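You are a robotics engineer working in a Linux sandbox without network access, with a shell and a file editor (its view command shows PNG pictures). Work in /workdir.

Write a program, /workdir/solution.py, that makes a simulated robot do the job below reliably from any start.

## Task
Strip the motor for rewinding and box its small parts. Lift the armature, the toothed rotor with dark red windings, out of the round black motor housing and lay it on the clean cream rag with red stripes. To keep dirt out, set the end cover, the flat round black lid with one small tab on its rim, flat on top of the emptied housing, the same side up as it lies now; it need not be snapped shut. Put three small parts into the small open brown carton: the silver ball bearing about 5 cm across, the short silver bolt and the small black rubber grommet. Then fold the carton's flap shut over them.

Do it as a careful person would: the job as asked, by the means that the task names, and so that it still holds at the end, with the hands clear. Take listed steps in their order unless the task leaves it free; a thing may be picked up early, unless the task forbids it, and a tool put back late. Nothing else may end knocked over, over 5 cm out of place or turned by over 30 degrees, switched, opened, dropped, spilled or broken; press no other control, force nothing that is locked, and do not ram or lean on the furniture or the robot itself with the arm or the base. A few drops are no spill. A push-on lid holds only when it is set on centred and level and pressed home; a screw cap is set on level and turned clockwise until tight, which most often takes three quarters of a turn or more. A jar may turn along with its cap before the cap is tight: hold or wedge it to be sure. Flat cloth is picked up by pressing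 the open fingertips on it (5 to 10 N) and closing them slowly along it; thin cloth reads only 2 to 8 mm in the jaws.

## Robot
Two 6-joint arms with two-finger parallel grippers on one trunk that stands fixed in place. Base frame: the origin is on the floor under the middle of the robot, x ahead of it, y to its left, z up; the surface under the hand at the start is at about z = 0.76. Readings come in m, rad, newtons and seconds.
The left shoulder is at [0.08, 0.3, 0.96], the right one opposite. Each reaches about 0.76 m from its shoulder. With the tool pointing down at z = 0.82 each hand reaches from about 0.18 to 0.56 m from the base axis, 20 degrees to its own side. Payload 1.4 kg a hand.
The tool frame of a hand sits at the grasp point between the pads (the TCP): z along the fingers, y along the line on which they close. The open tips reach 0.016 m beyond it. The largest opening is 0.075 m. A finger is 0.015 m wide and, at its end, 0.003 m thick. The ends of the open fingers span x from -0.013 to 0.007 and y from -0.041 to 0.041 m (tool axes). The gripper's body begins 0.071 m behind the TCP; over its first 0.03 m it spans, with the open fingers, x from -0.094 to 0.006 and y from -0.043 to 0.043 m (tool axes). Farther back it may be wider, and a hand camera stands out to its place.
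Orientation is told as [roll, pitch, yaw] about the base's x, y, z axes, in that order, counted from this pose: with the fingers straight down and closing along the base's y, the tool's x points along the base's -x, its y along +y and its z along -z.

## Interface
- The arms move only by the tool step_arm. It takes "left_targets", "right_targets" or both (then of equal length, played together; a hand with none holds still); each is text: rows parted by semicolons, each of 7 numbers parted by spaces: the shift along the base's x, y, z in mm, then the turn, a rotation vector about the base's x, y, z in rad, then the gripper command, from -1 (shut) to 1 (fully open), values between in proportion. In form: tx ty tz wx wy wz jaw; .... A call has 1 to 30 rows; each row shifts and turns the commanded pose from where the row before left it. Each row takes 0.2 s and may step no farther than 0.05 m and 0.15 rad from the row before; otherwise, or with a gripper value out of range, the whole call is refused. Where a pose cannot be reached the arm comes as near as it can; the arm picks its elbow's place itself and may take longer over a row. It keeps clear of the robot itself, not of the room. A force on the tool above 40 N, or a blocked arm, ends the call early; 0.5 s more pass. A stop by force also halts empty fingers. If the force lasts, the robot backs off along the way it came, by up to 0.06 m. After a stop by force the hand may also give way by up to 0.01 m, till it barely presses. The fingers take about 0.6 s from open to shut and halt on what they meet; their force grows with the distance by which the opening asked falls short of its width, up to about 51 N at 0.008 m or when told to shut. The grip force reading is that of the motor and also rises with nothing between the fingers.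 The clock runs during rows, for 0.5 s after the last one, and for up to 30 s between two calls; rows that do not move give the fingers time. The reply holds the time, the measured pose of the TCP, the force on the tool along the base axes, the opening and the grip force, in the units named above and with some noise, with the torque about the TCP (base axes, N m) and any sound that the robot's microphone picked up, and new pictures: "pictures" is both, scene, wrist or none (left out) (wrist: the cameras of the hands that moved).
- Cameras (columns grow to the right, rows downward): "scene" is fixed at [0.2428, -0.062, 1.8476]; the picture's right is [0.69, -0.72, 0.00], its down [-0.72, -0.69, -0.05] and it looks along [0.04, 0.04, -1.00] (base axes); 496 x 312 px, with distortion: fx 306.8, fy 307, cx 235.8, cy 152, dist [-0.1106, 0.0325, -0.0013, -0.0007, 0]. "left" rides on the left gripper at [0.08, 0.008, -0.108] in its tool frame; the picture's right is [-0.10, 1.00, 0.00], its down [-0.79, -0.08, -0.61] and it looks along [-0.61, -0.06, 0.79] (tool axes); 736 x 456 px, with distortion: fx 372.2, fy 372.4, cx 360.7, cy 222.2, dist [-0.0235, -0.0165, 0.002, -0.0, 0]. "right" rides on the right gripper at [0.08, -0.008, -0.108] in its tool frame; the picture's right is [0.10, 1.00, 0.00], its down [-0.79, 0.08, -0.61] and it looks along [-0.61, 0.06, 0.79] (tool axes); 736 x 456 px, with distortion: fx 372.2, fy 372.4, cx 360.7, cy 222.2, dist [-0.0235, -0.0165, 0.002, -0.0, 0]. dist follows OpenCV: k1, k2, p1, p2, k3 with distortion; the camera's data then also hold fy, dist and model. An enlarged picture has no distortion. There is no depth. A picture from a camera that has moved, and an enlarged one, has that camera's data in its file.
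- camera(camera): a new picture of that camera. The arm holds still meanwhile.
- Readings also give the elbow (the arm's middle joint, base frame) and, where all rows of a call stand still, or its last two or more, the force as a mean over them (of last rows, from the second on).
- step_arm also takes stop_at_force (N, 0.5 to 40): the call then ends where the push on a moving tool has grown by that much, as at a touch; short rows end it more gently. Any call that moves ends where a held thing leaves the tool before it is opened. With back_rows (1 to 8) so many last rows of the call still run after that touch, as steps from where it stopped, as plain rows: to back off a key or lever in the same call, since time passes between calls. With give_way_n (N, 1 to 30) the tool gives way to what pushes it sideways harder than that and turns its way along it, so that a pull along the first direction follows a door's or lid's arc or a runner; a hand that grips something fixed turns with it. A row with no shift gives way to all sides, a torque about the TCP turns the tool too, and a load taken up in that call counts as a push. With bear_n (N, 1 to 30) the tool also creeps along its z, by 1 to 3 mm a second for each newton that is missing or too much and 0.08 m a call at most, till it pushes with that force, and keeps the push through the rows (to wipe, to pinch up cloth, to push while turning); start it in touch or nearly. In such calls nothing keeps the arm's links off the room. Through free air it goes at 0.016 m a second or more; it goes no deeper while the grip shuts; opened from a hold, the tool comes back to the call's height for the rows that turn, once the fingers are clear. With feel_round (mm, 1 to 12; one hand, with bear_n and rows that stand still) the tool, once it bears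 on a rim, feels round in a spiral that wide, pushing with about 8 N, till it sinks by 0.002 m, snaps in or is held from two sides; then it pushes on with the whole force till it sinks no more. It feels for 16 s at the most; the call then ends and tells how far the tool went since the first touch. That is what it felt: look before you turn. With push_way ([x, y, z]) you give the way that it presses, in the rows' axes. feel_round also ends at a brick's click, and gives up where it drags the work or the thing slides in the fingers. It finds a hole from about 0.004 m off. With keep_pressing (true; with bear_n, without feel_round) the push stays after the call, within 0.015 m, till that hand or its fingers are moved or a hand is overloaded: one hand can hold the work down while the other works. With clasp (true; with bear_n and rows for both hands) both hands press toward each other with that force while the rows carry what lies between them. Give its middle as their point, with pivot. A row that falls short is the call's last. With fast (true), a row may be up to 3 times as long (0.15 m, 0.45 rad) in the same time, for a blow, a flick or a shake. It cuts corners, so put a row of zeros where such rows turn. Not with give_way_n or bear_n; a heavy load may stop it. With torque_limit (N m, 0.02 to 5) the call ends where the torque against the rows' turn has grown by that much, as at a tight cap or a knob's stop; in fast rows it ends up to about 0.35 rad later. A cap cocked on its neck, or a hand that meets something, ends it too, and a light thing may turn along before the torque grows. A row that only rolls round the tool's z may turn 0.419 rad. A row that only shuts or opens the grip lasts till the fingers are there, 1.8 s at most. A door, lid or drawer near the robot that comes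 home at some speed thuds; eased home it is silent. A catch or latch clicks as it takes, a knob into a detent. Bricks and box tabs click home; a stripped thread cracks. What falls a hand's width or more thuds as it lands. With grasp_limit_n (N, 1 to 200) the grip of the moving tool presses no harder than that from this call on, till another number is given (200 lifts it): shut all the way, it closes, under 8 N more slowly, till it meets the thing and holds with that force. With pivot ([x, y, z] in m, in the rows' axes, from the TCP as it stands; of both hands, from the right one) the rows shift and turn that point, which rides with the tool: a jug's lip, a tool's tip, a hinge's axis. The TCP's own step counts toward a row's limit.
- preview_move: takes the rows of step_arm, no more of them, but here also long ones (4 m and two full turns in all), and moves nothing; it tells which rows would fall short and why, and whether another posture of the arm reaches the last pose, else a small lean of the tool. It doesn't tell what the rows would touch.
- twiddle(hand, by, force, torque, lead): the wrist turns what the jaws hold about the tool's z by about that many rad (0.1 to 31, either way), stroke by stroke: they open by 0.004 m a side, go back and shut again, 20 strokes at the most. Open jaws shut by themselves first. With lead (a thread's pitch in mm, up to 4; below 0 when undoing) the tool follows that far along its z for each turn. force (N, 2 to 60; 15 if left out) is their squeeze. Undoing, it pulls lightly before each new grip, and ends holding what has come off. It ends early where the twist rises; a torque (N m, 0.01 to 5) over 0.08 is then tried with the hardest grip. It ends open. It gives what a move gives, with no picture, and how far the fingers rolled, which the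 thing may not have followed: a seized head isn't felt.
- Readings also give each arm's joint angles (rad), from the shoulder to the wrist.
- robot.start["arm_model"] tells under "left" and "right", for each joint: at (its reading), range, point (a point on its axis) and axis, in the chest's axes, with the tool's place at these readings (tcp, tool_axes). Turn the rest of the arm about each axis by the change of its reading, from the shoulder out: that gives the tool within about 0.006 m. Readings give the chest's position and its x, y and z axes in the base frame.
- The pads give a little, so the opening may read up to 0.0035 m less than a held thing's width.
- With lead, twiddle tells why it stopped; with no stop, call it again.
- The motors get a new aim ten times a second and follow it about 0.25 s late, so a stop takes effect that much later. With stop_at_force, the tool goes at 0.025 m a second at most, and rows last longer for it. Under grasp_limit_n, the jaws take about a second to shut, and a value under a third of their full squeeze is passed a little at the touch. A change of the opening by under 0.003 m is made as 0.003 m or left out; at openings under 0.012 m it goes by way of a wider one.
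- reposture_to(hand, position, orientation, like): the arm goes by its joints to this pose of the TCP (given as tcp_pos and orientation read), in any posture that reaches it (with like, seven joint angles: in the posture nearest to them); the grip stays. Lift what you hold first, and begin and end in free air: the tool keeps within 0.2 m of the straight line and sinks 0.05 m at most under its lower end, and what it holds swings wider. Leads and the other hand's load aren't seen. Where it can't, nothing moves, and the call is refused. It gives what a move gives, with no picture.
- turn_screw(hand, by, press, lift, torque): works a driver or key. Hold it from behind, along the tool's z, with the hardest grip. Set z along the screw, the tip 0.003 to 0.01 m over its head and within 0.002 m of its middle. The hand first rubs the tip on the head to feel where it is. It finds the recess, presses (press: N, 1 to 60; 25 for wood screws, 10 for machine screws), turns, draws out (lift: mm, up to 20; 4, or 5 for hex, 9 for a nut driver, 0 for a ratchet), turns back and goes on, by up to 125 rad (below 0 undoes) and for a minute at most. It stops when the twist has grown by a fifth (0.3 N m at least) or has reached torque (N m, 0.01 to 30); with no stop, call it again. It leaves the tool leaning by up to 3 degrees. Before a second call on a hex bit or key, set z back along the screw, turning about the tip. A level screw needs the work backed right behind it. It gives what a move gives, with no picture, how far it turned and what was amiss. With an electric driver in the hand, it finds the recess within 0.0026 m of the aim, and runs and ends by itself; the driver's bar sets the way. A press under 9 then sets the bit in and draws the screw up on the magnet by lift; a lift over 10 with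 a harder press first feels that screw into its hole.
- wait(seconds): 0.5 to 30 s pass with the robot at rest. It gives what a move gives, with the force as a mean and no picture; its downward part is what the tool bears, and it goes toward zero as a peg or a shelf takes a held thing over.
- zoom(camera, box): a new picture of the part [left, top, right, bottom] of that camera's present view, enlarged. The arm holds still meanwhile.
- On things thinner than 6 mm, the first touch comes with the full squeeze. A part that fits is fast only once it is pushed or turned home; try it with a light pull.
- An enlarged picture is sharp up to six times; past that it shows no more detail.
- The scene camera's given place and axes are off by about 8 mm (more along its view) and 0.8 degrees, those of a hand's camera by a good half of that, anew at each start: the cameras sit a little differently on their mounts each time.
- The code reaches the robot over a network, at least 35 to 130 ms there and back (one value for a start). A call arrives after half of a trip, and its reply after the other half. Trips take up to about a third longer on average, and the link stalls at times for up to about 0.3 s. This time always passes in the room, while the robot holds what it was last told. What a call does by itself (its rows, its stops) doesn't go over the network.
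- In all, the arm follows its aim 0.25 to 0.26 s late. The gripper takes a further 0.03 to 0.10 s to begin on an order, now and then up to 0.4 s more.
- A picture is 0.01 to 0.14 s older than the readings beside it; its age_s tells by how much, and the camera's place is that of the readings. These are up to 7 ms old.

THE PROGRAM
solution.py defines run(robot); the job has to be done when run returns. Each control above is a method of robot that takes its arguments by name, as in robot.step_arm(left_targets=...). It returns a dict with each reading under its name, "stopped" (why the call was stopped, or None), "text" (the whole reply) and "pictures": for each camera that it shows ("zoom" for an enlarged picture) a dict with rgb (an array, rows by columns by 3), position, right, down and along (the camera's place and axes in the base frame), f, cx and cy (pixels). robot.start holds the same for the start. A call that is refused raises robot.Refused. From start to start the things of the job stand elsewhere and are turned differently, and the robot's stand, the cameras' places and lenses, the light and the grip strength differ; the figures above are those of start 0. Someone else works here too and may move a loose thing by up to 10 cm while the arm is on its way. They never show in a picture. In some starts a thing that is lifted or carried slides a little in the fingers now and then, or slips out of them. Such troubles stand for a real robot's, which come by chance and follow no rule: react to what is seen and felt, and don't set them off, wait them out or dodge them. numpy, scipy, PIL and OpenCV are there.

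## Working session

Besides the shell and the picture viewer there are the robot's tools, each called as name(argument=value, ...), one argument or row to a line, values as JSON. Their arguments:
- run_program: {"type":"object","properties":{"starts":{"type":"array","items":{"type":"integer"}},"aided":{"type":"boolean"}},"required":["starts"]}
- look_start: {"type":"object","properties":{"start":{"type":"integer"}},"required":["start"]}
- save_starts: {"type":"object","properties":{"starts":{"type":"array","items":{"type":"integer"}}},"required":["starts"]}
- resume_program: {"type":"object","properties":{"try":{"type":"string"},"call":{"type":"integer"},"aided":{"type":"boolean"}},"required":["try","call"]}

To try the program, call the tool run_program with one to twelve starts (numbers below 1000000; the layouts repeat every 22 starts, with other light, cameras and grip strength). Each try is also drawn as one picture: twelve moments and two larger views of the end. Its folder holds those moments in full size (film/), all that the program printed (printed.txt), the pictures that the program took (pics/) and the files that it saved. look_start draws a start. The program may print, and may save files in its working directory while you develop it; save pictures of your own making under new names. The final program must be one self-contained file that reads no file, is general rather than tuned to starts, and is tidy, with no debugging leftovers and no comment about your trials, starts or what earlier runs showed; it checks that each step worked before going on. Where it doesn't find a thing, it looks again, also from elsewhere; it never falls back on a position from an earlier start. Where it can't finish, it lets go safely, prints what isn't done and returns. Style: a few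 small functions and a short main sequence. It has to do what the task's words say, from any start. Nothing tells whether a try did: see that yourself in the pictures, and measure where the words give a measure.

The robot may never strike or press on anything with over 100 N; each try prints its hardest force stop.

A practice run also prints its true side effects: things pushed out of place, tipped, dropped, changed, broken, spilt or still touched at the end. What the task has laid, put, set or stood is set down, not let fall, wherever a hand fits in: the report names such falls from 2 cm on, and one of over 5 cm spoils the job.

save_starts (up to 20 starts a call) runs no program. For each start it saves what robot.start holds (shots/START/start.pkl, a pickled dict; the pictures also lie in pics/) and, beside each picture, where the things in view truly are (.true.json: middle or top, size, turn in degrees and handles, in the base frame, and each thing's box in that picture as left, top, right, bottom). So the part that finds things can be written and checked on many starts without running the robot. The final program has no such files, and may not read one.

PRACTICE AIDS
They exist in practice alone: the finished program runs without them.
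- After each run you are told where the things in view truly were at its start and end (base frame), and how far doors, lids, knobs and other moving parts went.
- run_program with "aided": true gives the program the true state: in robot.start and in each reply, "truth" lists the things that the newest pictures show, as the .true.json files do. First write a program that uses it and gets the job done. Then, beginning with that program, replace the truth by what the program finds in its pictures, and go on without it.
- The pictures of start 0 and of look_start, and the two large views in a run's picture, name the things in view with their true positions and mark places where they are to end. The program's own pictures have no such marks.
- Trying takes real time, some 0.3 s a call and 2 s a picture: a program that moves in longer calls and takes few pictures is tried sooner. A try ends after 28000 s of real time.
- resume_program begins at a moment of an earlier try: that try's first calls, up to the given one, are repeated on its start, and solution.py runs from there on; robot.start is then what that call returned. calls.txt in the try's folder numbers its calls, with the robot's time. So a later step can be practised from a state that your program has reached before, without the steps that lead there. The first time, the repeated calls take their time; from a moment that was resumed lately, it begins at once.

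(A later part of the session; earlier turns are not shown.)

```bash
cd /workdir; cat src/d_finding.py src/e_planning.py
```

```text
# ---------------------------------------------------------------- finding things

Found = namedtuple("Found", "score place yaw")  # place: the middle of the thing's foot
NOTHING = Found(0.0, np.zeros(3), 0.0)
WORK_MIDDLE, WORK_HALF = np.array([0.44, 0.1, TABLE]), np.array([0.25, 0.52])
HOUSING_HEIGHT, CARTON_HEIGHT = 0.046, 0.115
NEAR = 0.05  # a search narrower than this follows a thing that is known to be there


def within(distance, limit):
    """Soft-edged mask, in millimetres."""
    return np.clip(0.5 + (limit - distance) / 1.5, 0, 1)


def box(u, v, length, width):
    """Distance from a rectangle's outline, below zero inside."""
    return np.maximum(abs(u) - length / 2, abs(v) - width / 2)


def only(where, template):
    return np.where(where, template, np.nan)


def darkness(tint):
    light = tint.mean(2)
    return np.clip((0.62 - light / np.clip(np.percentile(light, 80), 0.55, 1.1)) / 0.3, 0, 1)


def redness(tint):
    return np.clip((tint[..., 0] - tint[..., 1]) / (tint.mean(2) + 0.1), 0, 0.4) / 0.4


def specks(tint):
    light = np.log(tint.mean(2) + 0.1)
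    return np.clip(light - blur(light, 4), -0.1, 0.5) / 0.3


def warmth(tint):
    return blur((tint[..., 0] - tint[..., 2]) / (tint.mean(2) + 0.1), 1)


def brownness(tint):
    return np.clip(warmth(tint) / 0.2, 0, 1)


def edges(tint):
    slopes = np.gradient(blur(np.log(tint.mean(2) + 0.1), 0.8))
    return np.clip(np.hypot(*slopes) / 0.06, 0, 1)


def glints(tint):
    return blur(edges(tint), 1) * (1 - blur(darkness(tint), 2))


def steel(tint):
    """Colder in colour than what lies around, and not black."""
    shade = np.clip(128 + 400 * warmth(tint), 0, 255).astype(np.uint8)
    return np.clip((cv2.medianBlur(shade, 35).astype(np.float32) - shade - 6) / 26, 0, 1) * within(15, 100 * tint.mean(2))


def silhouette(u, v, sight, sections):
    """Distance from the outline of a solid; its level sections are given as rise: distance(u, v)."""
    shares = {rise: rise / (sight[2] - rise) for rise in sections}
    return np.min([sections[rise]((u + share * sight[0]) / (1 + share), (v + share * sight[1]) / (1 + share))
                   for rise, share in shares.items()], 0)


def correlate(image, seen, template):
    """Normalised correlation that leaves out what is not in sight, and is low on faint things."""
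    def total(values, kernel):
        return cv2.filter2D(values.astype(np.float32), -1, kernel.astype(np.float32), borderType=cv2.BORDER_CONSTANT)
    mask, template, image = np.isfinite(template), np.nan_to_num(template), image * seen
    count = np.maximum(total(seen, mask), 1)
    a, b = total(image, mask) / count, total(seen, template) / count
    own, other = total(image ** 2, mask) / count - a * a, total(seen, template ** 2) / count - b * b
    spread = template[mask].var()
    scores = (total(image, template) / count - a * b) / np.sqrt((own.clip(0) + 0.1 * spread) * other.clip(spread))
    return scores * np.clip(count / mask.sum() / 0.65, 0, 1)


def match(source, middle, half, height, step, size, paint, yaws=(0.0,), count=1):
    """Best places and turns at which a painted pattern fits what the source sees at this height over the middle."""
    points = grid(middle, np.add(half, size), middle[2], step)
    colours, weights = source.sample(points + UP * height)
    tint, seen = colours / source.wood, weights > 0
    sight = source.pose[:3, 3] - middle - UP * height
    offsets, images, layers = grid((0, 0), size, 0, step) * 1000, {}, []
    for yaw in yaws:
        u, v, _ = np.moveaxis(offsets @ turn(UP * yaw), -1, 0)
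        parts = []
        for feature, template in paint(u, v, 1000 * sight @ turn(UP * yaw)):
            if feature not in images:
                images[feature] = feature(tint)
            parts.append(correlate(images[feature], seen, template))
        layers.append(np.mean(parts, 0))
    edge, found = round(size / step), []
    scores, which = (f(layers, 0)[edge:-edge, edge:-edge] for f in (np.max, np.argmax))
    for _ in range(count):
        score, cell = peak(scores)
        i, j = np.unravel_index(scores.argmax(), scores.shape)
        if cell is not None:
            found.append(Found(float(score), points[edge, edge] + step * np.append(cell, 0), yaws[which[i, j]]))
        scores[max(i - edge, 0):i + edge + 1, max(j - edge, 0):j + edge + 1] = -1
    return found


def best(candidates):
    return max(candidates, key=lambda found: found.score, default=NOTHING)


def dark_cylinders(source, middle, half, radius, height, count):
    def disc(u, v, _):
        return [(darkness, only(np.hypot(u, v) < radius + 11, within(np.hypot(u, v), radius + 2)))]

    def outline(u, v, sight):
        rises = np.linspace(-height / 2, height / 2, 9)
        distance = silhouette(u, v, sight, dict.fromkeys(rises, lambda u, v: np.hypot(u, v) - radius))
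        return [(darkness, only((distance < 5) & (distance > -10), within(distance, 0)))]
    return [fine for rough in match(source, middle, np.add(half, 0.006), height / 2000, 0.002, radius / 1000 + 0.012, disc, count=count)
            for fine in match(source, rough.place, 0.014, height / 2000, 0.001, (radius + height / 2 + 8) / 1000, outline)]


def alone(source, found, radius):
    """Mark a small thing down by how much is going on right around it."""
    points = grid(found.place, radius + 0.01, TABLE + 0.005, 0.001)
    colours, weights = source.sample(points)
    ring = (abs(np.linalg.norm((points - found.place)[..., :2], axis=2) - radius) < 0.005) & (blur(weights == 0, 2) < 0.01)
    tint = colours / source.wood
    unrest = (edges(tint) + brownness(tint) + darkness(tint))[ring].mean() if ring.any() else 1
    return found._replace(score=found.score - 0.4 * max(unrest - 0.2, 0))


def find_armature(source, middle, half):
    def windings(u, v, _):
        r = np.hypot(u, v)
        return [(redness, only((r > 20) & (r < 40), within(r, 31)))]
    return match(source, middle, half, 0.037, 0.001, 0.04, windings, count=2)


def find_housing(source, middle, half):
    return dark_cylinders(source, middle, half, 48, 46, 3)


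def find_grommet(source, middle, half):
    if np.max(half) < NEAR:
        return dark_cylinders(source, middle, half, 12, 22, 1)
    return [alone(source, found, 0.026) for found in dark_cylinders(source, middle, half, 12, 22, 8)]


def find_bearing(source, middle, half):
    def seal(u, v, _):
        r = np.hypot(u, v)
        return [(darkness, only(r < 27, within(abs(r - 18.2), 3)))]
    return match(source, middle, half, 0.015, 0.001, 0.027, seal, count=3)


def cover_tops(source, middle, half, yaws):
    def screws(u, v, _):
        off = np.hypot(np.maximum(abs(u), abs(v)) - 36.5, np.minimum(abs(u), abs(v)))
        return [(specks, only(off < 6, within(off, 1.7)))]
    return match(source, middle, half, 0.029, 0.0007, 0.044, screws, yaws)


def find_cover(source, middle, half):
    """The cover's axis by its four screws, with the yaw toward its tab."""
    def tab(u, v, _):
        return [(darkness, only((np.hypot(u, v) > 58) & (box(u - 64, v, 28, 38) < 0), within(box(u - 60, v, 24, 21), 0)))]
    return [Found(min(disc.score, top.score, side.score + 0.1), top.place, side.yaw)
            for disc in dark_cylinders(source, middle, half, 47, 29, 4)
            for top in cover_tops(source, disc.place, 0.012, turns(1.5, 90))
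            for side in match(source, top.place, 0.007, 0.016, 0.001, 0.082, tab, turns(90, about=top.yaw))]


def find_bolt(source, middle, half):
    """The yaw runs from the head to the tip."""
    def blob(u, v, _):
        r = np.hypot(u, v)
        return [(feature, only((r < 6) | (abs(r - 15) < 4), within(r, 8))) for feature in (steel, glints)]

    def section(head, shank):
        return lambda u, v: np.minimum(box(u + 6.8, v, 4.4, head), box(u - 2, v, 14, shank))

    def shape(u, v, sight):
        outline = silhouette(u, v, sight, {-3: section(6, 2), -2: section(9, 6), 0: section(11, 6),
                                           2: section(9, 2), 4: section(5, -9)})
        return [(steel, only(outline < 6, within(outline, 0)))]
    if np.max(half) < NEAR:
        return match(source, middle, half, 0.005, 0.0006, 0.021, shape, turns(7.5))
    return [alone(source, fine._replace(score=min(fine.score, rough.score + 0.1)), 0.024)
            for rough in match(source, middle, half, 0.005, 0.001, 0.02, blob, count=10)
            for fine in find_bolt(source, rough.place, 0.01)]


def find_rag(source, middle, half):
    def stripes(u, v, _):
        return [(redness, only((abs(abs(v) - 70) < 22) & (abs(u) < 115), within(box(u, abs(v) - 70, 187, 12), 0)))]
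    return match(source, middle, half, 0.002, 0.003, 0.15, stripes, turns(5, 180))


def carton_fits(source, middle, half, yaws, fold):
    """The carton near a place, with its flap to the left of the yaw and folded up by this angle."""
    def shape(u, v, sight):
        slant, length = np.sin(fold) * sight[0] / sight[2], np.cos(fold) - np.sin(fold) * sight[1] / sight[2] + 1e-6
        rim = box(u, v, 107, 82)
        flap = box(u + slant * np.clip((v - 42) / length, 0, 49), v - 42 - 24.5 * length, 101, 49 * abs(length))
        return [(specks, only((rim > -8) & (rim < 1.5), within(abs(rim), 1.7))),
                (brownness, only((rim < 0) | (flap < 0), within(rim, 0) * within(-flap, 0))),
                (edges, only((flap < 5) & (flap > -14) & (abs(v - 42) > 6 * abs(length)), within(abs(flap), 2)))]
    return [fine for rough in match(source, middle, half, CARTON_HEIGHT, 0.002, 0.11, shape, yaws)
            for fine in match(source, rough.place, 0.006, CARTON_HEIGHT, 0.001, 0.11, shape, turns(0.5, 7, rough.yaw))]


def find_carton(source, middle, half):
    def blob(u, v, _):
        return [(brownness, only(np.hypot(u, v) < 100, within(np.hypot(u, v), 55)))]
    if np.max(half) < NEAR:
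        return carton_fits(source, middle, half, turns(5), 0.2)
    return [found for spot in match(source, middle, half, CARTON_HEIGHT, 0.005, 0.1, blob, count=3)
            for found in carton_fits(source, spot.place, 0.045, turns(5), 0.2)]


def find_clutter(mosaic, views):
    """Points of the dark things that stand on the table: what nearly every picture shows as dark."""
    level = grid(BENCH_MIDDLE, BENCH_HALF, TABLE, 0.005)
    heights, rises = np.zeros(level.shape[:2], np.float32), np.arange(0.01, 0.16, 0.01)
    for rise in rises:
        seen, bright = 0, 0
        for source in [mosaic, *views]:
            colours, weights = source.sample(level + UP * rise)
            seen, bright = seen + (weights > 0), bright + (weights > 0) * ((colours / source.wood).mean(2) > 0.52)
        heights[(seen >= 3) & (bright <= 0.2 * seen) & (heights > rise - 0.025)] = rise
    heights = cv2.medianBlur(heights, 3)
    return np.concatenate([level[heights > rise - 0.001] + UP * (rise - lower) for rise in rises for lower in (0, 0.005)])


def front_edge(mosaic):
    """How far ahead the table begins."""
    points = grid([0.28, 0.1], [0.12, 0.35], TABLE, 0.003)
    colours, weights = mosaic.sample(points)
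    bright = ((colours / mosaic.wood).mean(2) > 0.75).sum(1) > 0.3 * (weights > 0).sum(1)
    return points[~bright, 0, 0].max(initial=0.16)

# ---------------------------------------------------------------- the things and how to hold them

def pinch(rotation, place, opening, height):
    """Tool pose with the pads round this place and the fingertips' lowest corner at this height over it."""
    corners = [[x, y * opening / 2, 0.016] for x in (-0.004, 0.007) for y in (-1, 1)]
    pose = frame(rotation, place - 0.011 * rotation[:, 2])
    return shifted(pose, UP * (place[2] + height - apply(pose, corners)[:, 2].min()))


def armature_grasps(thing, opening):
    """By the commutator."""
    return [(tilt, pinch(attitude(yaw, tilt), thing.place, opening, 0.045)) for yaw, tilt in product(turns(20), (0, 0.15, 0.3))]


def cover_grasps(thing, opening):
    """By the tab, with the fingers' straight edges or their fins toward the cover."""
    ways = [(0, tilt, max(0.063, 0.056 + 0.02 * np.tan(tilt))) for tilt in (0, 0.2, 0.35, 0.5, 0.6)]
    ways += [(np.pi, tilt, max(0.064, 0.073 - 0.02 * tilt)) for tilt in (0.3, 0.45, 0.6)]
    return [(tilt ** 2, pinch(attitude(thing.yaw + flip, tilt), thing.place + radius * heading(thing.yaw), opening, 0.004))
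            for flip, tilt, radius in ways]


def bearing_grasps(thing, opening):
    """By the wall, with one finger in the bore."""
    rotations = [(tilt, attitude(yaw, tilt)) for yaw, tilt in product(turns(20), (0, 0.2, 0.4, 0.55))]
    return [(tilt ** 2, pinch(rotation, thing.place + side * 0.019 * rotation[:, 1], opening, 0.004))
            for (tilt, rotation), side in product(rotations, (-1, 1))]


def bolt_grasps(thing, opening):
    """Across the head."""
    head = thing.place - 0.0045 * heading(thing.yaw)
    return [(tilt ** 2 + 2 * abs(skew) + 2 * abs(bank), pinch(attitude(thing.yaw + flip + skew, tilt, bank), head, opening, 0.0015))
            for flip, skew, tilt, bank in product((0, np.pi), (0, -0.25, 0.25), (-0.2, 0, 0.2, 0.35, 0.5), (0, -0.2, 0.2))]


def grommet_grasps(thing, opening):
    return [(tilt ** 2, pinch(attitude(yaw, tilt), thing.place, opening, 0.009))
            for yaw, tilt in product(turns(20), (0, 0.2, 0.4, 0.55))]


def hollow(solid, inside):
    return solid[~inside(*abs(solid.T[:2])) | (solid[:, 2] == 0)]


CARTON_BODY = hollow(lattice((-55, 55), (-42.5, 42.5), (0, 115)), lambda u, v: (u < 0.054) & (v < 0.041))
OPEN_FLAP = apply(frame(turn([0.2, 0, 0]), [0, 0.0425, CARTON_HEIGHT]), lattice((-50, 50), (0, 49), (0, 0)))

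Kind = namedtuple("Kind", "find least shape grasps opening held force", defaults=[None] * 4)
KINDS = {
    "carton": Kind(find_carton, 0.4, np.concatenate([CARTON_BODY, OPEN_FLAP])),
    "rag": Kind(find_rag, 0.35, column(1, 0, 0)),
    "armature": Kind(find_armature, 0.3, np.concatenate([column(40, 0, 45), column(14, 45, 70)]),
                     armature_grasps, 0.05, (0.022, 0.034), 200),
    "cover": Kind(find_cover, 0.4, np.concatenate([column(47, 0, 29), lattice((47, 72), (-10, 10), (0, 16))]),
                  cover_grasps, 0.042, (0.015, 0.024), 200),
    "housing": Kind(find_housing, 0.55, hollow(column(48, 0, 46), lambda u, v: np.hypot(u, v) < 0.043)),
    "bearing": Kind(find_bearing, 0.5, column(26, 0, 15), bearing_grasps, 0.03, (0.012, 0.023), 200),
    "grommet": Kind(find_grommet, 0.6, column(13, 0, 22), grommet_grasps, 0.044, (0.012, 0.028), 20),
    "bolt": Kind(find_bolt, 0.5, lattice((-10, 10), (-5, 5), (0, 10)), bolt_grasps, 0.028, (0.004, 0.014), 200),
}


def pose_of(thing):
    return frame(turn(UP * thing.yaw), thing.place)


def points_of(name, thing):
    return apply(pose_of(thing), KINDS[name].shape)


# ---------------------------------------------------------------- planning

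Way = namedtuple("Way", "cost side poses detail", defaults=[None])


def strain(side, poses):
    """Grows as the joints come near their limits, the arm near the trunk, or the elbow near to straight."""
    joints = np.array([joints_for(side, pose) for pose in poses])
    inward = np.max(-SIDES[side] * joints[:, 0])
    margins = np.append(np.minimum(joints - JOINT_LOW, JOINT_HIGH - joints).min(0), 1.32 - inward)
    stretch = 2 * max(1.05 - joints[:, 2].min(), 0) ** 2
    return np.inf if margins.min() < 0.02 else np.sum(np.clip(1 - margins / 0.3, 0, 1) ** 2) + stretch


def clearance(room, points):
    return min(room.query(points, distance_upper_bound=0.03)[0].min(), 0.03)


def crowding(room, points, poses):
    """Grows as the hand comes near to things."""
    gaps = np.array([clearance(room, apply(pose, points)) for pose in poses])
    return np.inf if gaps.min() < 0.0045 else np.sum(np.clip((0.022 - gaps) / 0.015, 0, None) ** 3)


def lead_in(side, pose):
    """From aloft down to a pose, the last of it along the fingers."""
    hover = in_reach(side, back(pose, 0.07))
    top = aloft(side, hover)
    return [top, between(top, hover, 0.5), hover, in_reach(side, back(pose, 0.045)), in_reach(side, back(pose, 0.02))]


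def carry_path(grasp, start, target, spin, rise, slant, shares):
    """Poses that lift a held thing, take it level to the target while spinning it, and lower it."""
    held, lifted = frame(position=-start) @ grasp, start - slant * rise * grasp[:3, 2]
    top = max(start[2] + rise, target[2] + 0.02)
    level = [frame(turn(UP * share * spin), np.append((lifted + share * (target - lifted))[:2], top)) @ held for share in shares]
    return [grasp, *level, frame(turn(UP * spin), target) @ held]


def rise_over(room, name, thing, target):
    """The least lift that takes a thing over all that lies on its way."""
    points = points_of(name, thing)[::5]
    way = [np.append((target - thing.place)[:2], 0) * share for share in np.linspace(0, 1, 12)]
    return next((rise for rise in np.arange(0.025, 0.16, 0.005)
                 if min(clearance(room, points + shift + UP * rise) for shift in way) > 0.02), 0.16)


MOUTH = np.array([0.052, 0.0395])


def way_into(carton, rotation, hand, load):
    """Poses that lower hand and load into the carton, in the middle of its mouth, as deep as there is room."""
    own = turn(-UP * carton.yaw) @ rotation
    points, lowest = np.concatenate([hand, load]) @ own.T, (load @ own.T)[:, 2].min()
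    poses, fall = [], np.inf
    for depth in np.arange(0.01, 0.095, 0.005):
        z = CARTON_HEIGHT - depth - lowest
        inside = points[points[:, 2] + z < CARTON_HEIGHT + 0.005, :2]
        low, high = inside.min(0), inside.max(0)
        if (MOUTH - (high - low) / 2).min() < 0.006:
            break
        poses.append(frame(rotation, apply(pose_of(carton), [*-(low + high) / 2, z])))
        fall = CARTON_HEIGHT - depth
    return fall, [shifted(pose, UP * 0.035) for pose in poses[:1]] + poses


def ways_into(carton, hand, load):
    for flip, skew, tilt, bank in product((0, np.pi), (0, -0.15, 0.15), (0, 0.1, 0.2, 0.3, 0.4, 0.5), (0, -0.1, 0.1, -0.2, 0.2)):
        fall, poses = way_into(carton, attitude(carton.yaw + flip + skew, tilt, bank), hand, load)
        if poses:
            yield Way(20 * max(fall, 0.035) + 0.5 * (abs(skew) + abs(bank)), "right", poses[:1] + poses[:0:-3][::-1])


def flap_path(carton, rotation, along, angles):
    """The shut fingertips go in under the flap, deep enough to pass its edge, and then round its hinge."""
    hinge, slope = np.array([along, 0.0425, CARTON_HEIGHT]), np.arccos(-rotation[2, 2])
    spots = [[0, 0.034, 0.008 - (0.029 + 0.021 * np.cos(slope)) / np.sin(slope)]]
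    spots += [0.036 * np.array([0, np.cos(angle), np.sin(angle)]) for angle in angles]
    return [frame(rotation, apply(pose_of(carton), hinge + spot) - 0.016 * rotation[:, 2]) for spot in spots]


def ways_round_flap(carton):
    bearings = turns(22.5, 202.5, np.radians(11.25))
    for side, bearing, slope, roll in product(SIDES, bearings, (0.55, 0.7, 0.85, 1.0), turns(30)):
        rotation = attitude(carton.yaw - np.pi / 2 + bearing, slope) @ turn(UP * roll)
        along = -0.03 * np.sin(bearing) ** 3
        poses = flap_path(carton, rotation, along, np.radians([0, 45, 90, 135, 172]))
        yield Way(0.3 * abs(bearing) + 2 * (1 - slope) ** 2, side, poses, along)
```

```bash
cd /workdir; cat src/f_job.py; cat dev/log.py
```

```text
# ---------------------------------------------------------------- the bench

Load = namedtuple("Load", "name points refuge")  # refuge: a tool pose at which it can be set down
PARTS = ("bearing", "bolt", "grommet")


class Bench:
    """The arms, and what is known of the things on the table."""

    def __init__(self, robot):
        self.robot, self.calibration = robot, Calibration(robot.start["pictures"]["scene"])
        self.arms = {side: Arm(robot, side, self.calibration) for side in SIDES}
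        self.things, self.unseen, self.boxed = {}, set(KINDS), set()
        self.let_downs, self.tried, self.fold = [], [], None
        self.front, self.clutter = 0.0, np.zeros((0, 3))

    def get_ready(self):
        mosaic, views = calibrate(self.robot, list(self.arms.values()), self.calibration)
        for name in KINDS:
            self.locate(name, [mosaic]) or self.locate(name, views)
        self.front, clutter = front_edge(mosaic), find_clutter(mosaic, views)
        for name, thing in self.things.items():
            distance = cKDTree(points_of(name, thing)[:, :2]).query(clutter[:, :2])[0]
            clutter = clutter[distance > 0.012 + 0.3 * KINDS[name].shape[:, 2].max()]
        self.clutter = clutter[clutter[:, 0] > self.front + 0.02]

    def plausible(self, name, found):
        """Not the cover taken for the housing, nor a place where a close look has time and again shown nothing."""
        if name == "housing" and "cover" in self.things and gap(found.place, self.things["cover"].place) < 0.03:
            return False
        let_downs = sum(other == name and gap(found.place, place) < 0.015 for other, place in self.let_downs)
        return found.score >= KINDS[name].least and let_downs < 3

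    def search(self, name, sources, middle, half):
        """Of several pictures, two have to agree."""
        seen = [found for source in sources for found in KINDS[name].find(source, middle, half) if self.plausible(name, found)]
        return best(found for found in seen if len(sources) == 1 or sum(gap(found.place, other.place) < 0.01 for other in seen) > 1)

    def locate(self, name, sources):
        """Look for a thing where it was, and then all over."""
        found = NOTHING
        if name in self.things:
            found = self.search(name, sources, self.things[name].place, 0.01 + 0.4 * KINDS[name].shape[:, 0].max())
        if not found.score:
            found = self.search(name, sources, WORK_MIDDLE, WORK_HALF)
        if not found.score:
            self.unseen.add(name)
            return False
        self.things[name] = found
        self.unseen.discard(name)
        return True

    def look_over(self):
        for arm in self.arms.values():
            arm.park()
        mosaic = survey(self.robot, self.calibration, WORK_MIDDLE, WORK_HALF)
        for name in KINDS:
            if name == "carton" and self.fold is not None:
                self.check_flap(mosaic)
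            elif name in self.boxed:
                self.check_boxed(name, mosaic)
            elif not (name == "housing" and self.covered()):
                self.locate(name, [mosaic])

    def check_boxed(self, name, source):
        """A part that is seen lying outside has not gone into the carton."""
        carton = self.things["carton"]
        found = self.search(name, [source], carton.place, 0.2)
        u, v, _ = apply(np.linalg.inv(pose_of(carton)), found.place)
        if found.score > KINDS[name].least + 0.05 and box(u, v, 0.11, 0.085) > 0.005:
            self.things[name] = found
            self.boxed.discard(name)
            self.unseen.discard(name)

    def check_flap(self, source):
        carton = self.things["carton"]
        fits = [(best(carton_fits(source, carton.place, 0.03, turns(5, 55, carton.yaw), fold)), fold)
                for fold in np.radians([12, 50, 90, 125, 150, 180])]
        found, self.fold = max(fits, key=lambda fit: fit[0].score)
        if found.score:
            self.things["carton"] = found

    def covered(self):
        return "cover" in self.things and self.things["cover"].place[2] > TABLE + 0.02

    def need(self, name):
        """What the scene camera does not show is looked for with the hands' cameras."""
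        views = []
        for arm in self.arms.values():
            if name in self.unseen:
                views += look_around(arm)
                self.locate(name, views)
        if name in self.unseen:
            raise Trouble(f"the {name} is not in sight")
        return self.things[name]

    def room(self, *without):
        return cKDTree(np.concatenate(
            [self.clutter] + [points_of(name, thing) for name, thing in self.things.items() if name not in without]))

    def choose(self, ways, hindrance, limit=np.inf):
        """The cheapest way that the arm can go; one that has been tried counts as dearer."""
        ways = list(ways)
        queue = [(way.cost + strain(way.side, way.poses), index, False) for index, way in enumerate(ways)]
        heapq.heapify(queue)
        while queue and queue[0][0] < limit:
            cost, index, complete = heapq.heappop(queue)
            way = ways[index]
            if not complete:
                tries = sum(apart(way.poses[0], pose) < 0.02 for pose in self.tried)
                heapq.heappush(queue, (cost + hindrance(way) + 0.3 * tries, index, True))
            elif self.arms[way.side].can_follow(lead_in(way.side, way.poses[0])[:3] + way.poses):
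                self.tried.append(way.poses[0])
                return way._replace(cost=cost)
        return None

    def hindrance(self, name):
        """For ways that begin and end with the fingers round this thing."""
        room, hand = self.room(name), hand_points(KINDS[name].opening)
        return lambda way: crowding(room, hand, lead_in(way.side, way.poses[0]) + way.poses
                                    + (lead_in(way.side, way.poses[-1]) if len(way.poses) > 1 else []))

    def free_spot(self, name):
        """A bare place that both arms reach."""
        spots = grid([self.front + 0.17, 0.04], [0.1, 0.12], TABLE, 0.01).reshape(-1, 3)
        free = np.minimum(self.room(name).query(spots + UP * 0.02)[0], 0.12)
        far = sum(np.clip(np.linalg.norm((spots - arm_base(side))[:, :2], axis=1) - 0.4, 0, None) for side in SIDES)
        return spots[np.argmax(free - 0.3 * far)]


# ---------------------------------------------------------------- handling

def grasps_of(name, thing):
    return KINDS[name].grasps(thing, KINDS[name].opening)


def track(name, view, thing):
    """The thing close to where it was. The cover's body may hide its tab, so its screws have to do."""
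    if name == "cover":
        return best(cover_tops(view, thing.place, 0.018, turns(1.5, 60, thing.yaw)))
    return best(KINDS[name].find(view, thing.place, 0.018))


def sight(bench, arm, name, grasp):
    """Look at a thing with the hand's camera, and return the grasp for where it is now."""
    seen = track(name, arm.look(), bench.things[name])
    if seen.score < KINDS[name].least:
        bench.let_downs.append((name, bench.things[name].place))
        raise Trouble(f"the {name} is not where it was")
    bench.things[name] = seen
    near = min((pose for _, pose in grasps_of(name, seen)), key=lambda pose: apart(pose, grasp))
    if apart(near, grasp) > 0.03:
        raise Trouble(f"the {name} has been turned")
    return near


def lookout(arm, name, thing, grasp, distance):
    """The hand turned as for the grasp, with the thing's top in sight just clear of the fingers."""
    top = thing.place + UP * KINDS[name].shape[:, 2].max()
    return in_reach(arm.side, frame(grasp[:3, :3], top + grasp[:3, :3] @ [0.45 * distance - 0.03, 0, -distance]))


def close_in(bench, arm, name, grasp):
    """Look from afar and then from close by, until the looks agree."""
    afar = lookout(arm, name, bench.things[name], grasp, 0.095)
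    arm.swing(aloft(arm.side, afar))
    arm.line(afar)
    grasp = sight(bench, arm, name, grasp)
    if name == "cover":
        arm.line(lookout(arm, name, bench.things[name], grasp, 0.045))
        grasp = sight(bench, arm, name, grasp)
    arm.line(in_reach(arm.side, back(grasp, 0.06)))
    for _ in range(0 if name == "cover" else 3):
        arm.line(back(grasp, 0.035))
        before, grasp = grasp, sight(bench, arm, name, grasp)
        if apart(before, grasp) < 0.004:
            break
    return grasp


def pick_up(bench, name, way):
    arm, kind = bench.arms[way.side], KINDS[name]
    arm.width = kind.opening
    grasp = close_in(bench, arm, name, way.poses[0])
    arm.ease(grasp)
    if not kind.held[0] < arm.jaws(0, grasp_limit_n=kind.force) < kind.held[1]:
        arm.let_go(kind.opening)
        raise Trouble(f"the fingers missed the {name}")
    arm.load = Load(name, apply(np.linalg.inv(grasp), points_of(name, bench.things[name])), grasp)
    return grasp


def holds(arm):
    return arm.reading("opening") > KINDS[arm.load.name].held[0]


def check_hold(arm):
    if not holds(arm):
        raise Trouble(f"the {arm.load.name} has slipped out")


def plan_carry(bench, name, target):
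    """A way to take a thing level to the target, and how to get its path from the grasp as it turns out."""
    rise = rise_over(bench.room(name), name, bench.things[name], target)

    def path(grasp, spin, shares=np.linspace(0, 1, 5)):
        return carry_path(grasp, bench.things[name].place, target, spin, rise, 0 if name == "armature" else 0.6, shares)
    ways = (Way(bias + 0.1 * abs(spin), side, path(grasp, spin), spin)
            for side, (bias, grasp) in product(SIDES, grasps_of(name, bench.things[name])) if strain(side, [grasp]) < np.inf
            for spin in turns(30, 270, np.radians(15)))
    way = bench.choose(ways, bench.hindrance(name))
    if not way:
        raise Trouble(f"there is no way to carry the {name}")
    return way, path


def carry(bench, name, target):
    """Take a thing level to the target and set it down there."""
    bench.need(name)
    way, path = plan_carry(bench, name, target)
    arm, grasp = bench.arms[way.side], pick_up(bench, name, way)
    _, lifted, *level, down = path(grasp, way.detail, [0, *steps_for(way.poses[1], way.poses[-2], 0.02, 0.1)])
    arm.line(between(grasp, lifted, 0.3), 0.005)
    arm.learn()
    arm.line(lifted, 0.008)
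    if name == "armature":
        arm.load = arm.load._replace(refuge=down)
    arm.settle(0.004)
    arm.follow(level)
    arm.settle()
    check_hold(arm)
    if not arm.touch_down(down):
        raise Trouble(f"nothing bears the {name}")
    arm.let_go(KINDS[name].opening)
    bench.things[name] = bench.things[name]._replace(place=target, yaw=bench.things[name].yaw + way.detail)


def mark_boxed(bench, name):
    bench.boxed.add(name)
    bench.things.pop(name, None)


def drop_in(bench, arm):
    """Lower the load into the carton and let go of it there."""
    name, carton, release = arm.load.name, bench.things["carton"], arm.reading("opening") + 0.006
    way = bench.choose(ways_into(carton, hand_points(release), arm.load.points[::3]), lambda way: 0)
    if not way:
        raise Trouble("there is no way into the carton")
    above, *inside = way.poses
    arm.swing(aloft(arm.side, above))
    seen = track("carton", arm.look(), carton)
    if seen.score < 0.3 or gap(seen.place, carton.place) > 0.013:
        raise Trouble("the carton is not where it was")
    arm.line(above)
    arm.settle()
    for pose in inside:
        check_hold(arm)
        arm.learn()
        arm.line(pose, 0.008)
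    arm.let_go(release)
    mark_boxed(bench, name)
    for pose in [*inside[-2::-1], above]:
        arm.line(pose)


def recover(bench):
    """Free the hands: what they still hold is set down, and what fell over the carton's mouth lies in it."""
    for arm in bench.arms.values():
        if not arm.load:
            continue
        name, refuge = arm.load.name, arm.load.refuge
        with suppress(Trouble):
            arm.jaws(0)
        if holds(arm):
            for move, pose in [(arm.line, aloft(arm.side, arm.goal)), (arm.swing, aloft(arm.side, refuge)), (arm.touch_down, refuge)]:
                with suppress(Trouble):
                    move(pose)
        elif name in PARTS and gap(arm.pose()[:3, 3], bench.things["carton"].place) < 0.08:
            mark_boxed(bench, name)
        with suppress(Trouble):
            arm.let_go(arm.reading("opening") + 0.012)


# ---------------------------------------------------------------- the job

def armature_on_rag(bench):
    offset = apply(np.linalg.inv(pose_of(bench.need("rag"))), bench.need("armature").place)
    return abs(offset[:2]).max() < 0.045


def lay_armature(bench):
    carry(bench, "armature", bench.need("rag").place)


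def cover_on_housing(bench):
    return gap(bench.need("cover").place, bench.need("housing").place) < 0.006 and bench.covered()


def set_cover(bench):
    carry(bench, "cover", bench.need("housing").place + UP * HOUSING_HEIGHT)


def parts_boxed(bench):
    return bench.boxed >= set(PARTS)


def box_part(bench):
    """The right hand boxes the next part; one that lies too far for it is first brought nearer."""
    name, arm = next(name for name in PARTS if name not in bench.boxed), bench.arms["right"]
    bench.need("carton")
    ways = (Way(bias, "right", [grasp]) for bias, grasp in grasps_of(name, bench.need(name)))
    spot = bench.free_spot(name)
    way = bench.choose(ways, bench.hindrance(name), 0.8 if gap(spot, bench.things[name].place) > 0.06 else np.inf)
    if not way:
        return carry(bench, name, spot)
    pick_up(bench, name, way)
    arm.withdraw()
    check_hold(arm)
    drop_in(bench, arm)


def flap_shut(bench):
    return bench.fold is not None and bench.fold > 3


def shut_flap(bench):
    carton, hand = bench.need("carton"), hand_points(0)
    room, body = bench.room(), cKDTree(apply(pose_of(carton), CARTON_BODY))
    way = bench.choose(ways_round_flap(carton), lambda way: (
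        crowding(room, hand, lead_in(way.side, way.poses[0]) + way.poses[:1]) + crowding(body, hand, way.poses[1:])))
    if not way:
        raise Trouble("there is no way under the flap")
    arm, rotation = bench.arms[way.side], way.poses[0][:3, :3]
    under, *round_hinge, shut = flap_path(carton, rotation, way.detail, np.radians([*range(-24, 166, 6), 180]))
    shut = shifted(shut, UP * (TABLE + CARTON_HEIGHT - 0.002 - apply(shut, hand[hand[:, 2] > 0.01])[:, 2].min()))
    arm.width, bench.fold = 0, 0.0
    top, _, hover, *_ = lead_in(arm.side, under)
    arm.swing(top)
    arm.line(hover)
    arm.settle()
    arm.line(under, 0.008)
    arm.line(round_hinge[0], 0.006)
    arm.learn()
    arm.follow(round_hinge)
    arm.learn()
    arm.line(shut, 0.002)
    arm.line(shifted(shut, UP * 0.03))


JOB = [("lay the armature on the rag", armature_on_rag, lay_armature, 6),
       ("set the cover on the housing", cover_on_housing, set_cover, 6),
       ("put the bearing, the bolt and the grommet into the carton", parts_boxed, box_part, 16),
       ("fold the flap shut", flap_shut, shut_flap, 5)]


def accomplish(bench, done, act, attempts):
    """Act and look again until the step is seen to be done."""
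    bench.tried = []
    for attempt in range(attempts + 1):
        try:
            if done(bench):
                return True
            if attempt < attempts:
                act(bench)
        except Trouble as trouble:
            print(f"Setback: {trouble}.")
            recover(bench)
        bench.look_over()
    return False


def run(robot):
    bench = Bench(robot)
    bench.get_ready()
    for index, (_, *step) in enumerate(JOB):
        if not accomplish(bench, *step):
            print("Not done: " + "; ".join(task for task, *_ in JOB[index:]) + ".")
            return
    print("The job is done.")

# ---- development logging
import pickle, time, traceback
np.set_printoptions(precision=2, suppress=True, linewidth=200)
NAMES = dict(armature='motor armature', cover='motor end cover', housing='motor housing', bearing='old bearing', bolt='short bolt', grommet='rubber grommet', carton='small open carton', rag='clean cream rag', flap='carton flap')
TRUTH, RECORDS, G = {}, [], {}
_print = print
def say(*a):
    with open('log.txt', 'a') as f: _print('[%3d %4.0f]' % (G['spy'].n, G['spy'].clock), *a, file=f)
def print(*a): say('>>', *a); _print(*a)
class Spy:
    def __init__(s, r): s.r, s.n, s.clock = r, 0, 0
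    def __getattr__(s, k):
        a = getattr(s.r, k)
        if k in ('start', 'Refused'): return a
        def f(**kw):
            s.n += 1; r = a(**kw); s.clock = r.get('clock', s.clock)
            for l in r['text'].split('\n'):
                if 'heard' in l or 'out of reach' in l or 'fall short' in l: say('   !', l[:150])
            if r.get('stopped'): say('   ! STOP', r['stopped'])
            if r.get('pictures'):
                for t in r.get('truth', []):
                    for n, full in NAMES.items():
                        if t['name'] == full:
                            o = TRUTH.get(n); TRUTH[n] = t
                            key = lambda t: (np.array(t['centre']) * 1000).round().astype(int).tolist() + [t.get('yaw'), t.get('tilt'), t.get('now')]
                            if o and (np.linalg.norm(np.subtract(o['centre'], t['centre'])) > 0.0025 or abs(o.get('tilt', 0) - t.get('tilt', 0)) > 2 or abs(o.get('now', 0) - t.get('now', 0)) > 2):
                                say('   ~', n, key(o), '->', key(t))
                            elif o: TRUTH[n] = dict(t, centre=o['centre'], tilt=o.get('tilt', 0), now=o.get('now', 0), exact=t['centre'])
            return r
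        return f
def peek():
    if 'truth' in G['spy'].r.start: G['spy'].camera(camera='scene')
def describe(source):
    vs = source.views if isinstance(source, Mosaic) else [source]
    return dict(wood=source.wood, views=[dict(sum=int(v.rgb.sum()), pose=v.pose, lens=v.lens, dist=v.dist, free=cv2.imencode('.png', v.free)[1]) for v in vs], mosaic=isinstance(source, Mosaic))
def wrap_finder(name, find):
    def f(source, middle, half):
        F = sorted(find(source, middle, half), key=lambda x: -x.score)
        RECORDS.append(dict(name=name, n=G['spy'].n, source=describe(source), middle=middle, half=half, found=[tuple(x) for x in F], truth={k: dict(v) for k, v in TRUTH.items()}))
        scene = isinstance(source, Mosaic)
        if scene and name in G['bench'].boxed:
            if F and F[0].score > KINDS[name].least - 0.05: say('   boxed?', name, F[0])
        elif scene and (np.max(half) > 0.05 or not F or F[0].score < KINDS[name].least + 0.1):
            say('  ', 'scene' if scene else source.side, name, 'all' if np.max(half) > 0.05 else 'near', ['%.2f (%d,%d) %d' % (x.score, *(x.place - (middle if np.max(half) < 0.05 else 0))[:2] * 1000, np.degrees(x.yaw)) for x in F[:2]])
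        return F
    return f
for _n in KINDS: KINDS[_n] = KINDS[_n]._replace(find=wrap_finder(_n, KINDS[_n].find))
def hook(owner, name, before=None, after=None):
    f = getattr(owner, name) if isinstance(owner, type) else globals()[name]
    def g(*a, **k):
        if before: before(*a, **k)
        r = f(*a, **k)
        if after: after(r, *a, **k)
        return r
    setattr(owner, name, g) if isinstance(owner, type) else globals().__setitem__(name, g)
def err(arm): return 'miss %s %s' % (((arm.pose() - arm.goal)[:3, 3] * 1000).round(1), np.degrees(turn_between(arm.goal, arm.pose())).round(1))
def wayd(w):
    if not w: return 'NONE'
    z = w.poses[0][:3, 2]; return '%s cost %.2f slope %.2f detail %s joints %s' % (w.side, w.cost, np.arccos(-z[2]), w.detail and round(float(w.detail), 3), joints_for(w.side, w.poses[0]))
hook(Bench, '__init__', after=lambda r, b, robot: G.update(bench=b))
def _tracked(r, name, view, thing):
    if name == 'cover': RECORDS.append(dict(name=name, n=G['spy'].n, source=describe(view), middle=thing.place, half=0.018, found=[tuple(r)], truth={k: dict(v) for k, v in TRUTH.items()}))
    say('  ', view.side, name, '%.2f' % r.score, ((r.place - thing.place)[:2] * 1000).round().astype(int), int(np.degrees(r.yaw - thing.yaw)))
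hook(None, 'track', after=_tracked)
hook(Arm, 'touch_down', before=lambda arm, goal: peek(), after=lambda r, arm, goal: say('touch', r, ((arm.pose() - goal)[:3, 3] * 1000).round(1)))
hook(Bench, 'locate', after=lambda r, b, name, sources: (len(sources) > 1 or not r) and say('   locate', name, len(sources), r and b.things[name]))
hook(Bench, 'choose', after=lambda r, *a, **k: say('way', wayd(r)))
hook(Bench, 'check_flap', after=lambda r, b, s: say('fold', np.degrees(b.fold), b.things['carton'].score))
hook(Arm, 'jaws', after=lambda r, arm, w, **k: (say('jaws', w, '->', r, arm.reading('grip_force'), err(arm)), k and peek()))
hook(Arm, 'let_go', before=lambda arm, w: arm.load and arm.load.name in PARTS and peek())
hook(None, 'pick_up', before=lambda b, n, w: say('PICK', n))
def _save(bench, done, act, attempts):
    index = [j[1] for j in JOB].index(done); say('== STEP', index, JOB[index][0])
    cal = bench.calibration
    st = dict(n=G['spy'].n, index=index, cal=dict(values=cal.values, wood=cal.wood, whole=cal.whole.__dict__), arms={s: {k: v for k, v in a.__dict__.items() if k not in ('robot', 'calibration', 'reply', 'load')} for s, a in bench.arms.items()},
              bench={k: v for k, v in bench.__dict__.items() if k not in ('robot', 'calibration', 'arms', 'things')}, things={k: tuple(v) for k, v in bench.things.items()}, truth=TRUTH)
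    pickle.dump(st, open('ck_%d.pkl' % index, 'wb'))
hook(None, 'accomplish', before=_save)
RESUME = None
_run = run
def run(robot):
    G['spy'] = robot = Spy(robot); t0 = time.process_time()
    try:
        if RESUME is None: _run(robot)
        else:
            st = pickle.load(open('/workdir/runs/' + RESUME, 'rb')); robot.n = st['n']; TRUTH.update(st['truth'])
            cal = Calibration.__new__(Calibration); cal.__dict__.update(st['cal']); w = View.__new__(View); w.__dict__.update(cal.whole); cal.whole = w
            b = Bench.__new__(Bench); b.__dict__.update(st['bench'], robot=robot, calibration=cal, arms={}, things={k: Found(*v) for k, v in st['things'].items()})
            for s, d in st['arms'].items():
                a = b.arms[s] = Arm.__new__(Arm); a.__dict__.update(d, robot=robot, calibration=cal, reply=robot.start, load=None)
            G['bench'] = b
            for _, *step in JOB[st['index']:]:
                if not accomplish(b, *step): print('Not done'); break
            else: print('The job is done.')
    except Exception:
        print(traceback.format_exc())
    pickle.dump(RECORDS, open('records.pkl', 'wb'))
    print('cpu %.0f' % (time.process_time() - t0))
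```

```bash
cd /workdir; cat runs/028_start2/log.txt | head -120; cat dev/rec.py dev/plan.py dev/mk.sh
```

```text
[ 68   88]    scene carton all ['0.77 (386,-228) 2', '0.40 (673,-175) -182']
[ 68   88]    scene rag all ['0.61 (429,416) 0']
[ 68   88]    scene armature all ['0.67 (480,210) 0', '0.34 (652,-5) 0']
[ 68   88]    scene cover all ['0.55 (451,-1) -93']
[ 68   88]    scene housing all ['0.76 (477,209) 0', '0.46 (442,-4) 0']
[ 68   88]    scene bearing all ['0.81 (336,271) 0', '0.30 (673,205) 0']
[ 68   88]    scene grommet all ['0.77 (370,-3) 0', '0.54 (609,55) 0']
[ 68   88]    scene bolt all ['0.80 (305,107) 135', '0.43 (666,86) -22']
[ 68   88] == STEP 0 lay the armature on the rag
[ 69   88] way left cost 0.29 slope 0.15 detail 0.0 joints [-0.19  0.74  1.42  0.85  0.08 -0.53]
[ 69   88] PICK armature
[ 72  124]    left armature 0.58 [ 2 -2] 0
[ 75  127]    left armature 0.55 [-1  0] 0
[ 78  131] jaws 0 -> 0.0277 54.9 miss [0.4 0.3 0.2] [-0.1  0.1 -0.1]
[ 85  140]    ~ armature [480, 230, 797, -90.0, 0, 0] -> [419, 438, 866, -89.0, 1, None]
[ 85  140]    ~ housing [480, 224, 783, -90.0, 0, 0] -> [477, 225, 783, -90.0, 0, None]
[ 91  148] touch True [ 0.4  0.9 -2.1]
[ 92  149] jaws 0.05 -> 0.0498 0.1 miss [-0.5  0.2  0. ] [-0.1  0.1  0. ]
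[ 97  156]    ~ armature [419, 438, 866, -89.0, 1, None] -> [422, 439, 793, -89.0, 1, None]
[112  156] == STEP 1 set the cover on the housing
[113  156] way left cost 0.27 slope 0.50 detail 0.0 joints [-0.69  1.01  1.12  0.69 -0.4   0.87]
[113  156] PICK cover
[117  172]    left cover 0.49 [ 3 14] 21
[117  172] >> Setback: the cover has been turned.
[138  182] way left cost 0.57 slope 0.50 detail 0.0 joints [-0.69  1.01  1.12  0.69 -0.4   0.87]
[138  182] PICK cover
[142  198]    left cover 0.49 [ 3 14] 21
[142  198] >> Setback: the cover has been turned.
[163  209] way left cost 0.87 slope 0.50 detail 0.0 joints [-0.69  1.01  1.12  0.69 -0.4   0.87]
[163  209] PICK cover
[167  224]    left cover 0.49 [12  1] 14
[169  228]    left cover 0.49 [ 17 -10] 28
[169  228] >> Setback: the cover has been turned.
[189  238] way left cost 1.17 slope 0.50 detail 0.0 joints [-0.69  1.01  1.12  0.69 -0.4   0.87]
[189  238] PICK cover
[193  254]    left cover 0.49 [12  1] 14
[195  257]    left cover 0.50 [ 17 -10] 28
[195  257] >> Setback: the cover has been turned.
[215  267] way left cost 1.47 slope 0.50 detail 0.0 joints [-0.69  1.01  1.12  0.69 -0.4   0.87]
[215  267] PICK cover
[219  283]    left cover 0.49 [ 3 14] 21
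[219  283] >> Setback: the cover has been turned.
[240  294] way left cost 1.77 slope 0.50 detail 0.0 joints [-0.69  1.01  1.12  0.69 -0.4   0.87]
[240  294] PICK cover
[244  309]    left cover 0.50 [ 3 14] 21
[244  309] >> Setback: the cover has been turned.
[280  320] >> Not done: set the cover on the housing; put the bearing, the bolt and the grommet into the carton; fold the flap shut.
[280  320] >> cpu 75
exec(open('/workdir/dev/off.py').read())
_IDX={}
def index(run):
    if run not in _IDX:
        p=f'/workdir/runs/{run}/index.pkl'
        try: _IDX[run]=pickle.load(open(p,'rb'))
        except FileNotFoundError:
            _IDX[run]={int(np.array(Image.open(f).convert('RGB')).sum()):f for f in glob.glob(f'/workdir/runs/{run}/pics/*.png')}
            pickle.dump(_IDX[run],open(p,'wb'))
    return _IDX[run]
def source_of(run,d):
    vs=[]
    for x in d['views']:
        v=View.__new__(View); v.file=index(run)[x['sum']]; v.rgb=np.array(Image.open(v.file).convert('RGB'))
        v.pose,v.lens,v.dist,v.free=x['pose'],x['lens'],x['dist'],cv2.imdecode(x['free'],0); v.wood=d['wood']; vs.append(v)
    return Mosaic(vs,d['wood']) if d['mosaic'] else vs[0]
def records(run,name=None,scene=None):
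    R=pickle.load(open(f'/workdir/runs/{run}/records.pkl','rb'))
    return [dict(r,run=run) for r in R if (name is None or r['name']==name) and (scene is None or r['source']['mosaic']==scene)]
def src_of(r): return source_of(r['run'],r['source'])
def patch(s,place,half=0.03,z=0.005,step=0.00025):
    c,w=s.sample(grid(place,half,TABLE+z,step)); return topview(np.clip(c/s.wood*190,0,255)*(0.4+0.6*(w>0))[...,None])
def tiles(ims,cols,p='/workdir/tmp/a.png'):
    ims=list(ims)
    while len(ims)%cols: ims.append(ims[0]*0)
    save(np.vstack([np.hstack(ims[i:i+cols]) for i in range(0,len(ims),cols)]),p)
exec(open('/workdir/dev/off.py').read())
import time
m,V=caldata('023_start6'); cl=find_clutter(m,V); h0=np.array([0.467,0.219,0]); cl=cl[cl[:,0]>0.565]-h0
BOLTS={13:(289,131,56),3:(245,70,-90)}
class FakeArm:
    load=None
    def can_follow(s,p): return True
def bench_for(s):
    T={}
    for k in (s,s+22):
        if k<40:
            for n,t in truth(k).items(): T.setdefault(n,t)
    b=Bench.__new__(Bench); b.arms={k:FakeArm() for k in SIDES}; b.tried=[]
    def F(n,yaw=0,d=0): return Found(1,np.array([*T[n]['centre'][:2],TABLE])+d,yaw)
    cy=np.radians(T['motor end cover']['yaw']+90)
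    fd=np.arctan2(*(np.array(T['carton flap']['centre'])-T['small open carton']['centre'])[1::-1])
    b.things=dict(armature=F('motor armature'),housing=F('motor armature'),cover=F('motor end cover',cy,-0.0115*heading(cy)),bearing=F('old bearing'),grommet=F('rubber grommet'),carton=F('small open carton',fd-np.pi/2))
    b.things['rag']=F('motor armature',0,np.array([-0.057,0.208,0]))
    if 'short bolt' in T: b.things['bolt']=F('short bolt',np.radians(T['short bolt']['yaw']))
    elif s in BOLTS: b.things['bolt']=Found(1,np.array([*np.array(BOLTS[s][:2])/1000,TABLE]),np.radians(BOLTS[s][2]))
    b.clutter=cl+[*b.things['housing'].place[:2],0]; b.front=b.things['housing'].place[0]-0.21
    return b
def desc(w):
    if w is None: return 'NONE'
    z=w.poses[0][:3,2]; return '%s c%.2f t%.2f e%.2f'%(w.side[0],w.cost,np.arccos(-z[2]),joints_for(w.side,w.poses[0])[2])
def pc(b,name,target):
    thing=b.things[name]
    try: way,_=plan_carry(b,name,target)
    except Trouble: return 'NONE'
    b.things[name]=Found(1,target,thing.yaw+way.detail)
    return desc(way)+' s%d'%np.degrees(way.detail)
if __name__=='__main__':
  for s in map(int,sys.argv[1:]):
    t=time.time(); b=bench_for(s); out=['%2d'%s]
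    out.append('A '+pc(b,'armature',b.things['rag'].place))
    out.append('C '+pc(b,'cover',b.things['housing'].place+UP*0.046))
    for name in ('bearing','bolt','grommet'):
        if name not in b.things: continue
        o=name[:2]+' '
        for k in range(2):
            way=b.choose((Way(bias,'right',[g]) for bias,g in grasps_of(name,b.things[name])),b.hindrance(name),0.8+k*9)
            if way: break
            if k==0: o+='relay '+pc(b,name,b.free_spot(name))+' '
        o+=desc(way)
        if way:
            load=apply(np.linalg.inv(way.poses[0]),points_of(name,b.things[name]))
            w=b.choose(ways_into(b.things['carton'],hand_points(dict(bearing=0.026,bolt=0.018,grommet=0.03)[name]),load[::3]),lambda w:0)
            o+=' in '+desc(w)+(' f%d'%(1000*(apply(w.poses[-1],load)[:,2].min()-TABLE)) if w else '')
        b.things.pop(name); out.append(o)
    carton,hand=b.things['carton'],hand_points(0); room,body=b.room(),cKDTree(apply(pose_of(carton),CARTON_BODY))
    way=b.choose(ways_round_flap(carton),lambda way:(crowding(room,hand,lead_in(way.side,way.poses[0])+way.poses[:1])+crowding(body,hand,way.poses[1:])))
    out.append('F '+desc(way)+(' %d'%(way.detail*1000) if way else ''))
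    print(' | '.join(out),'%.0fs'%(time.time()-t),flush=True)
#!/bin/bash
# mk.sh [resume checkpoint]   (CLEAN=1: no logging)
cd /workdir
if [ -n "$CLEAN" ]; then cat src/[a-z]_*.py > solution.py; else cat src/[a-z]_*.py dev/log.py > solution.py; fi
[ -n "$1" ] && echo "RESUME = '$1'" >> solution.py
python3 -c "import ast;ast.parse(open('solution.py').read())"
```

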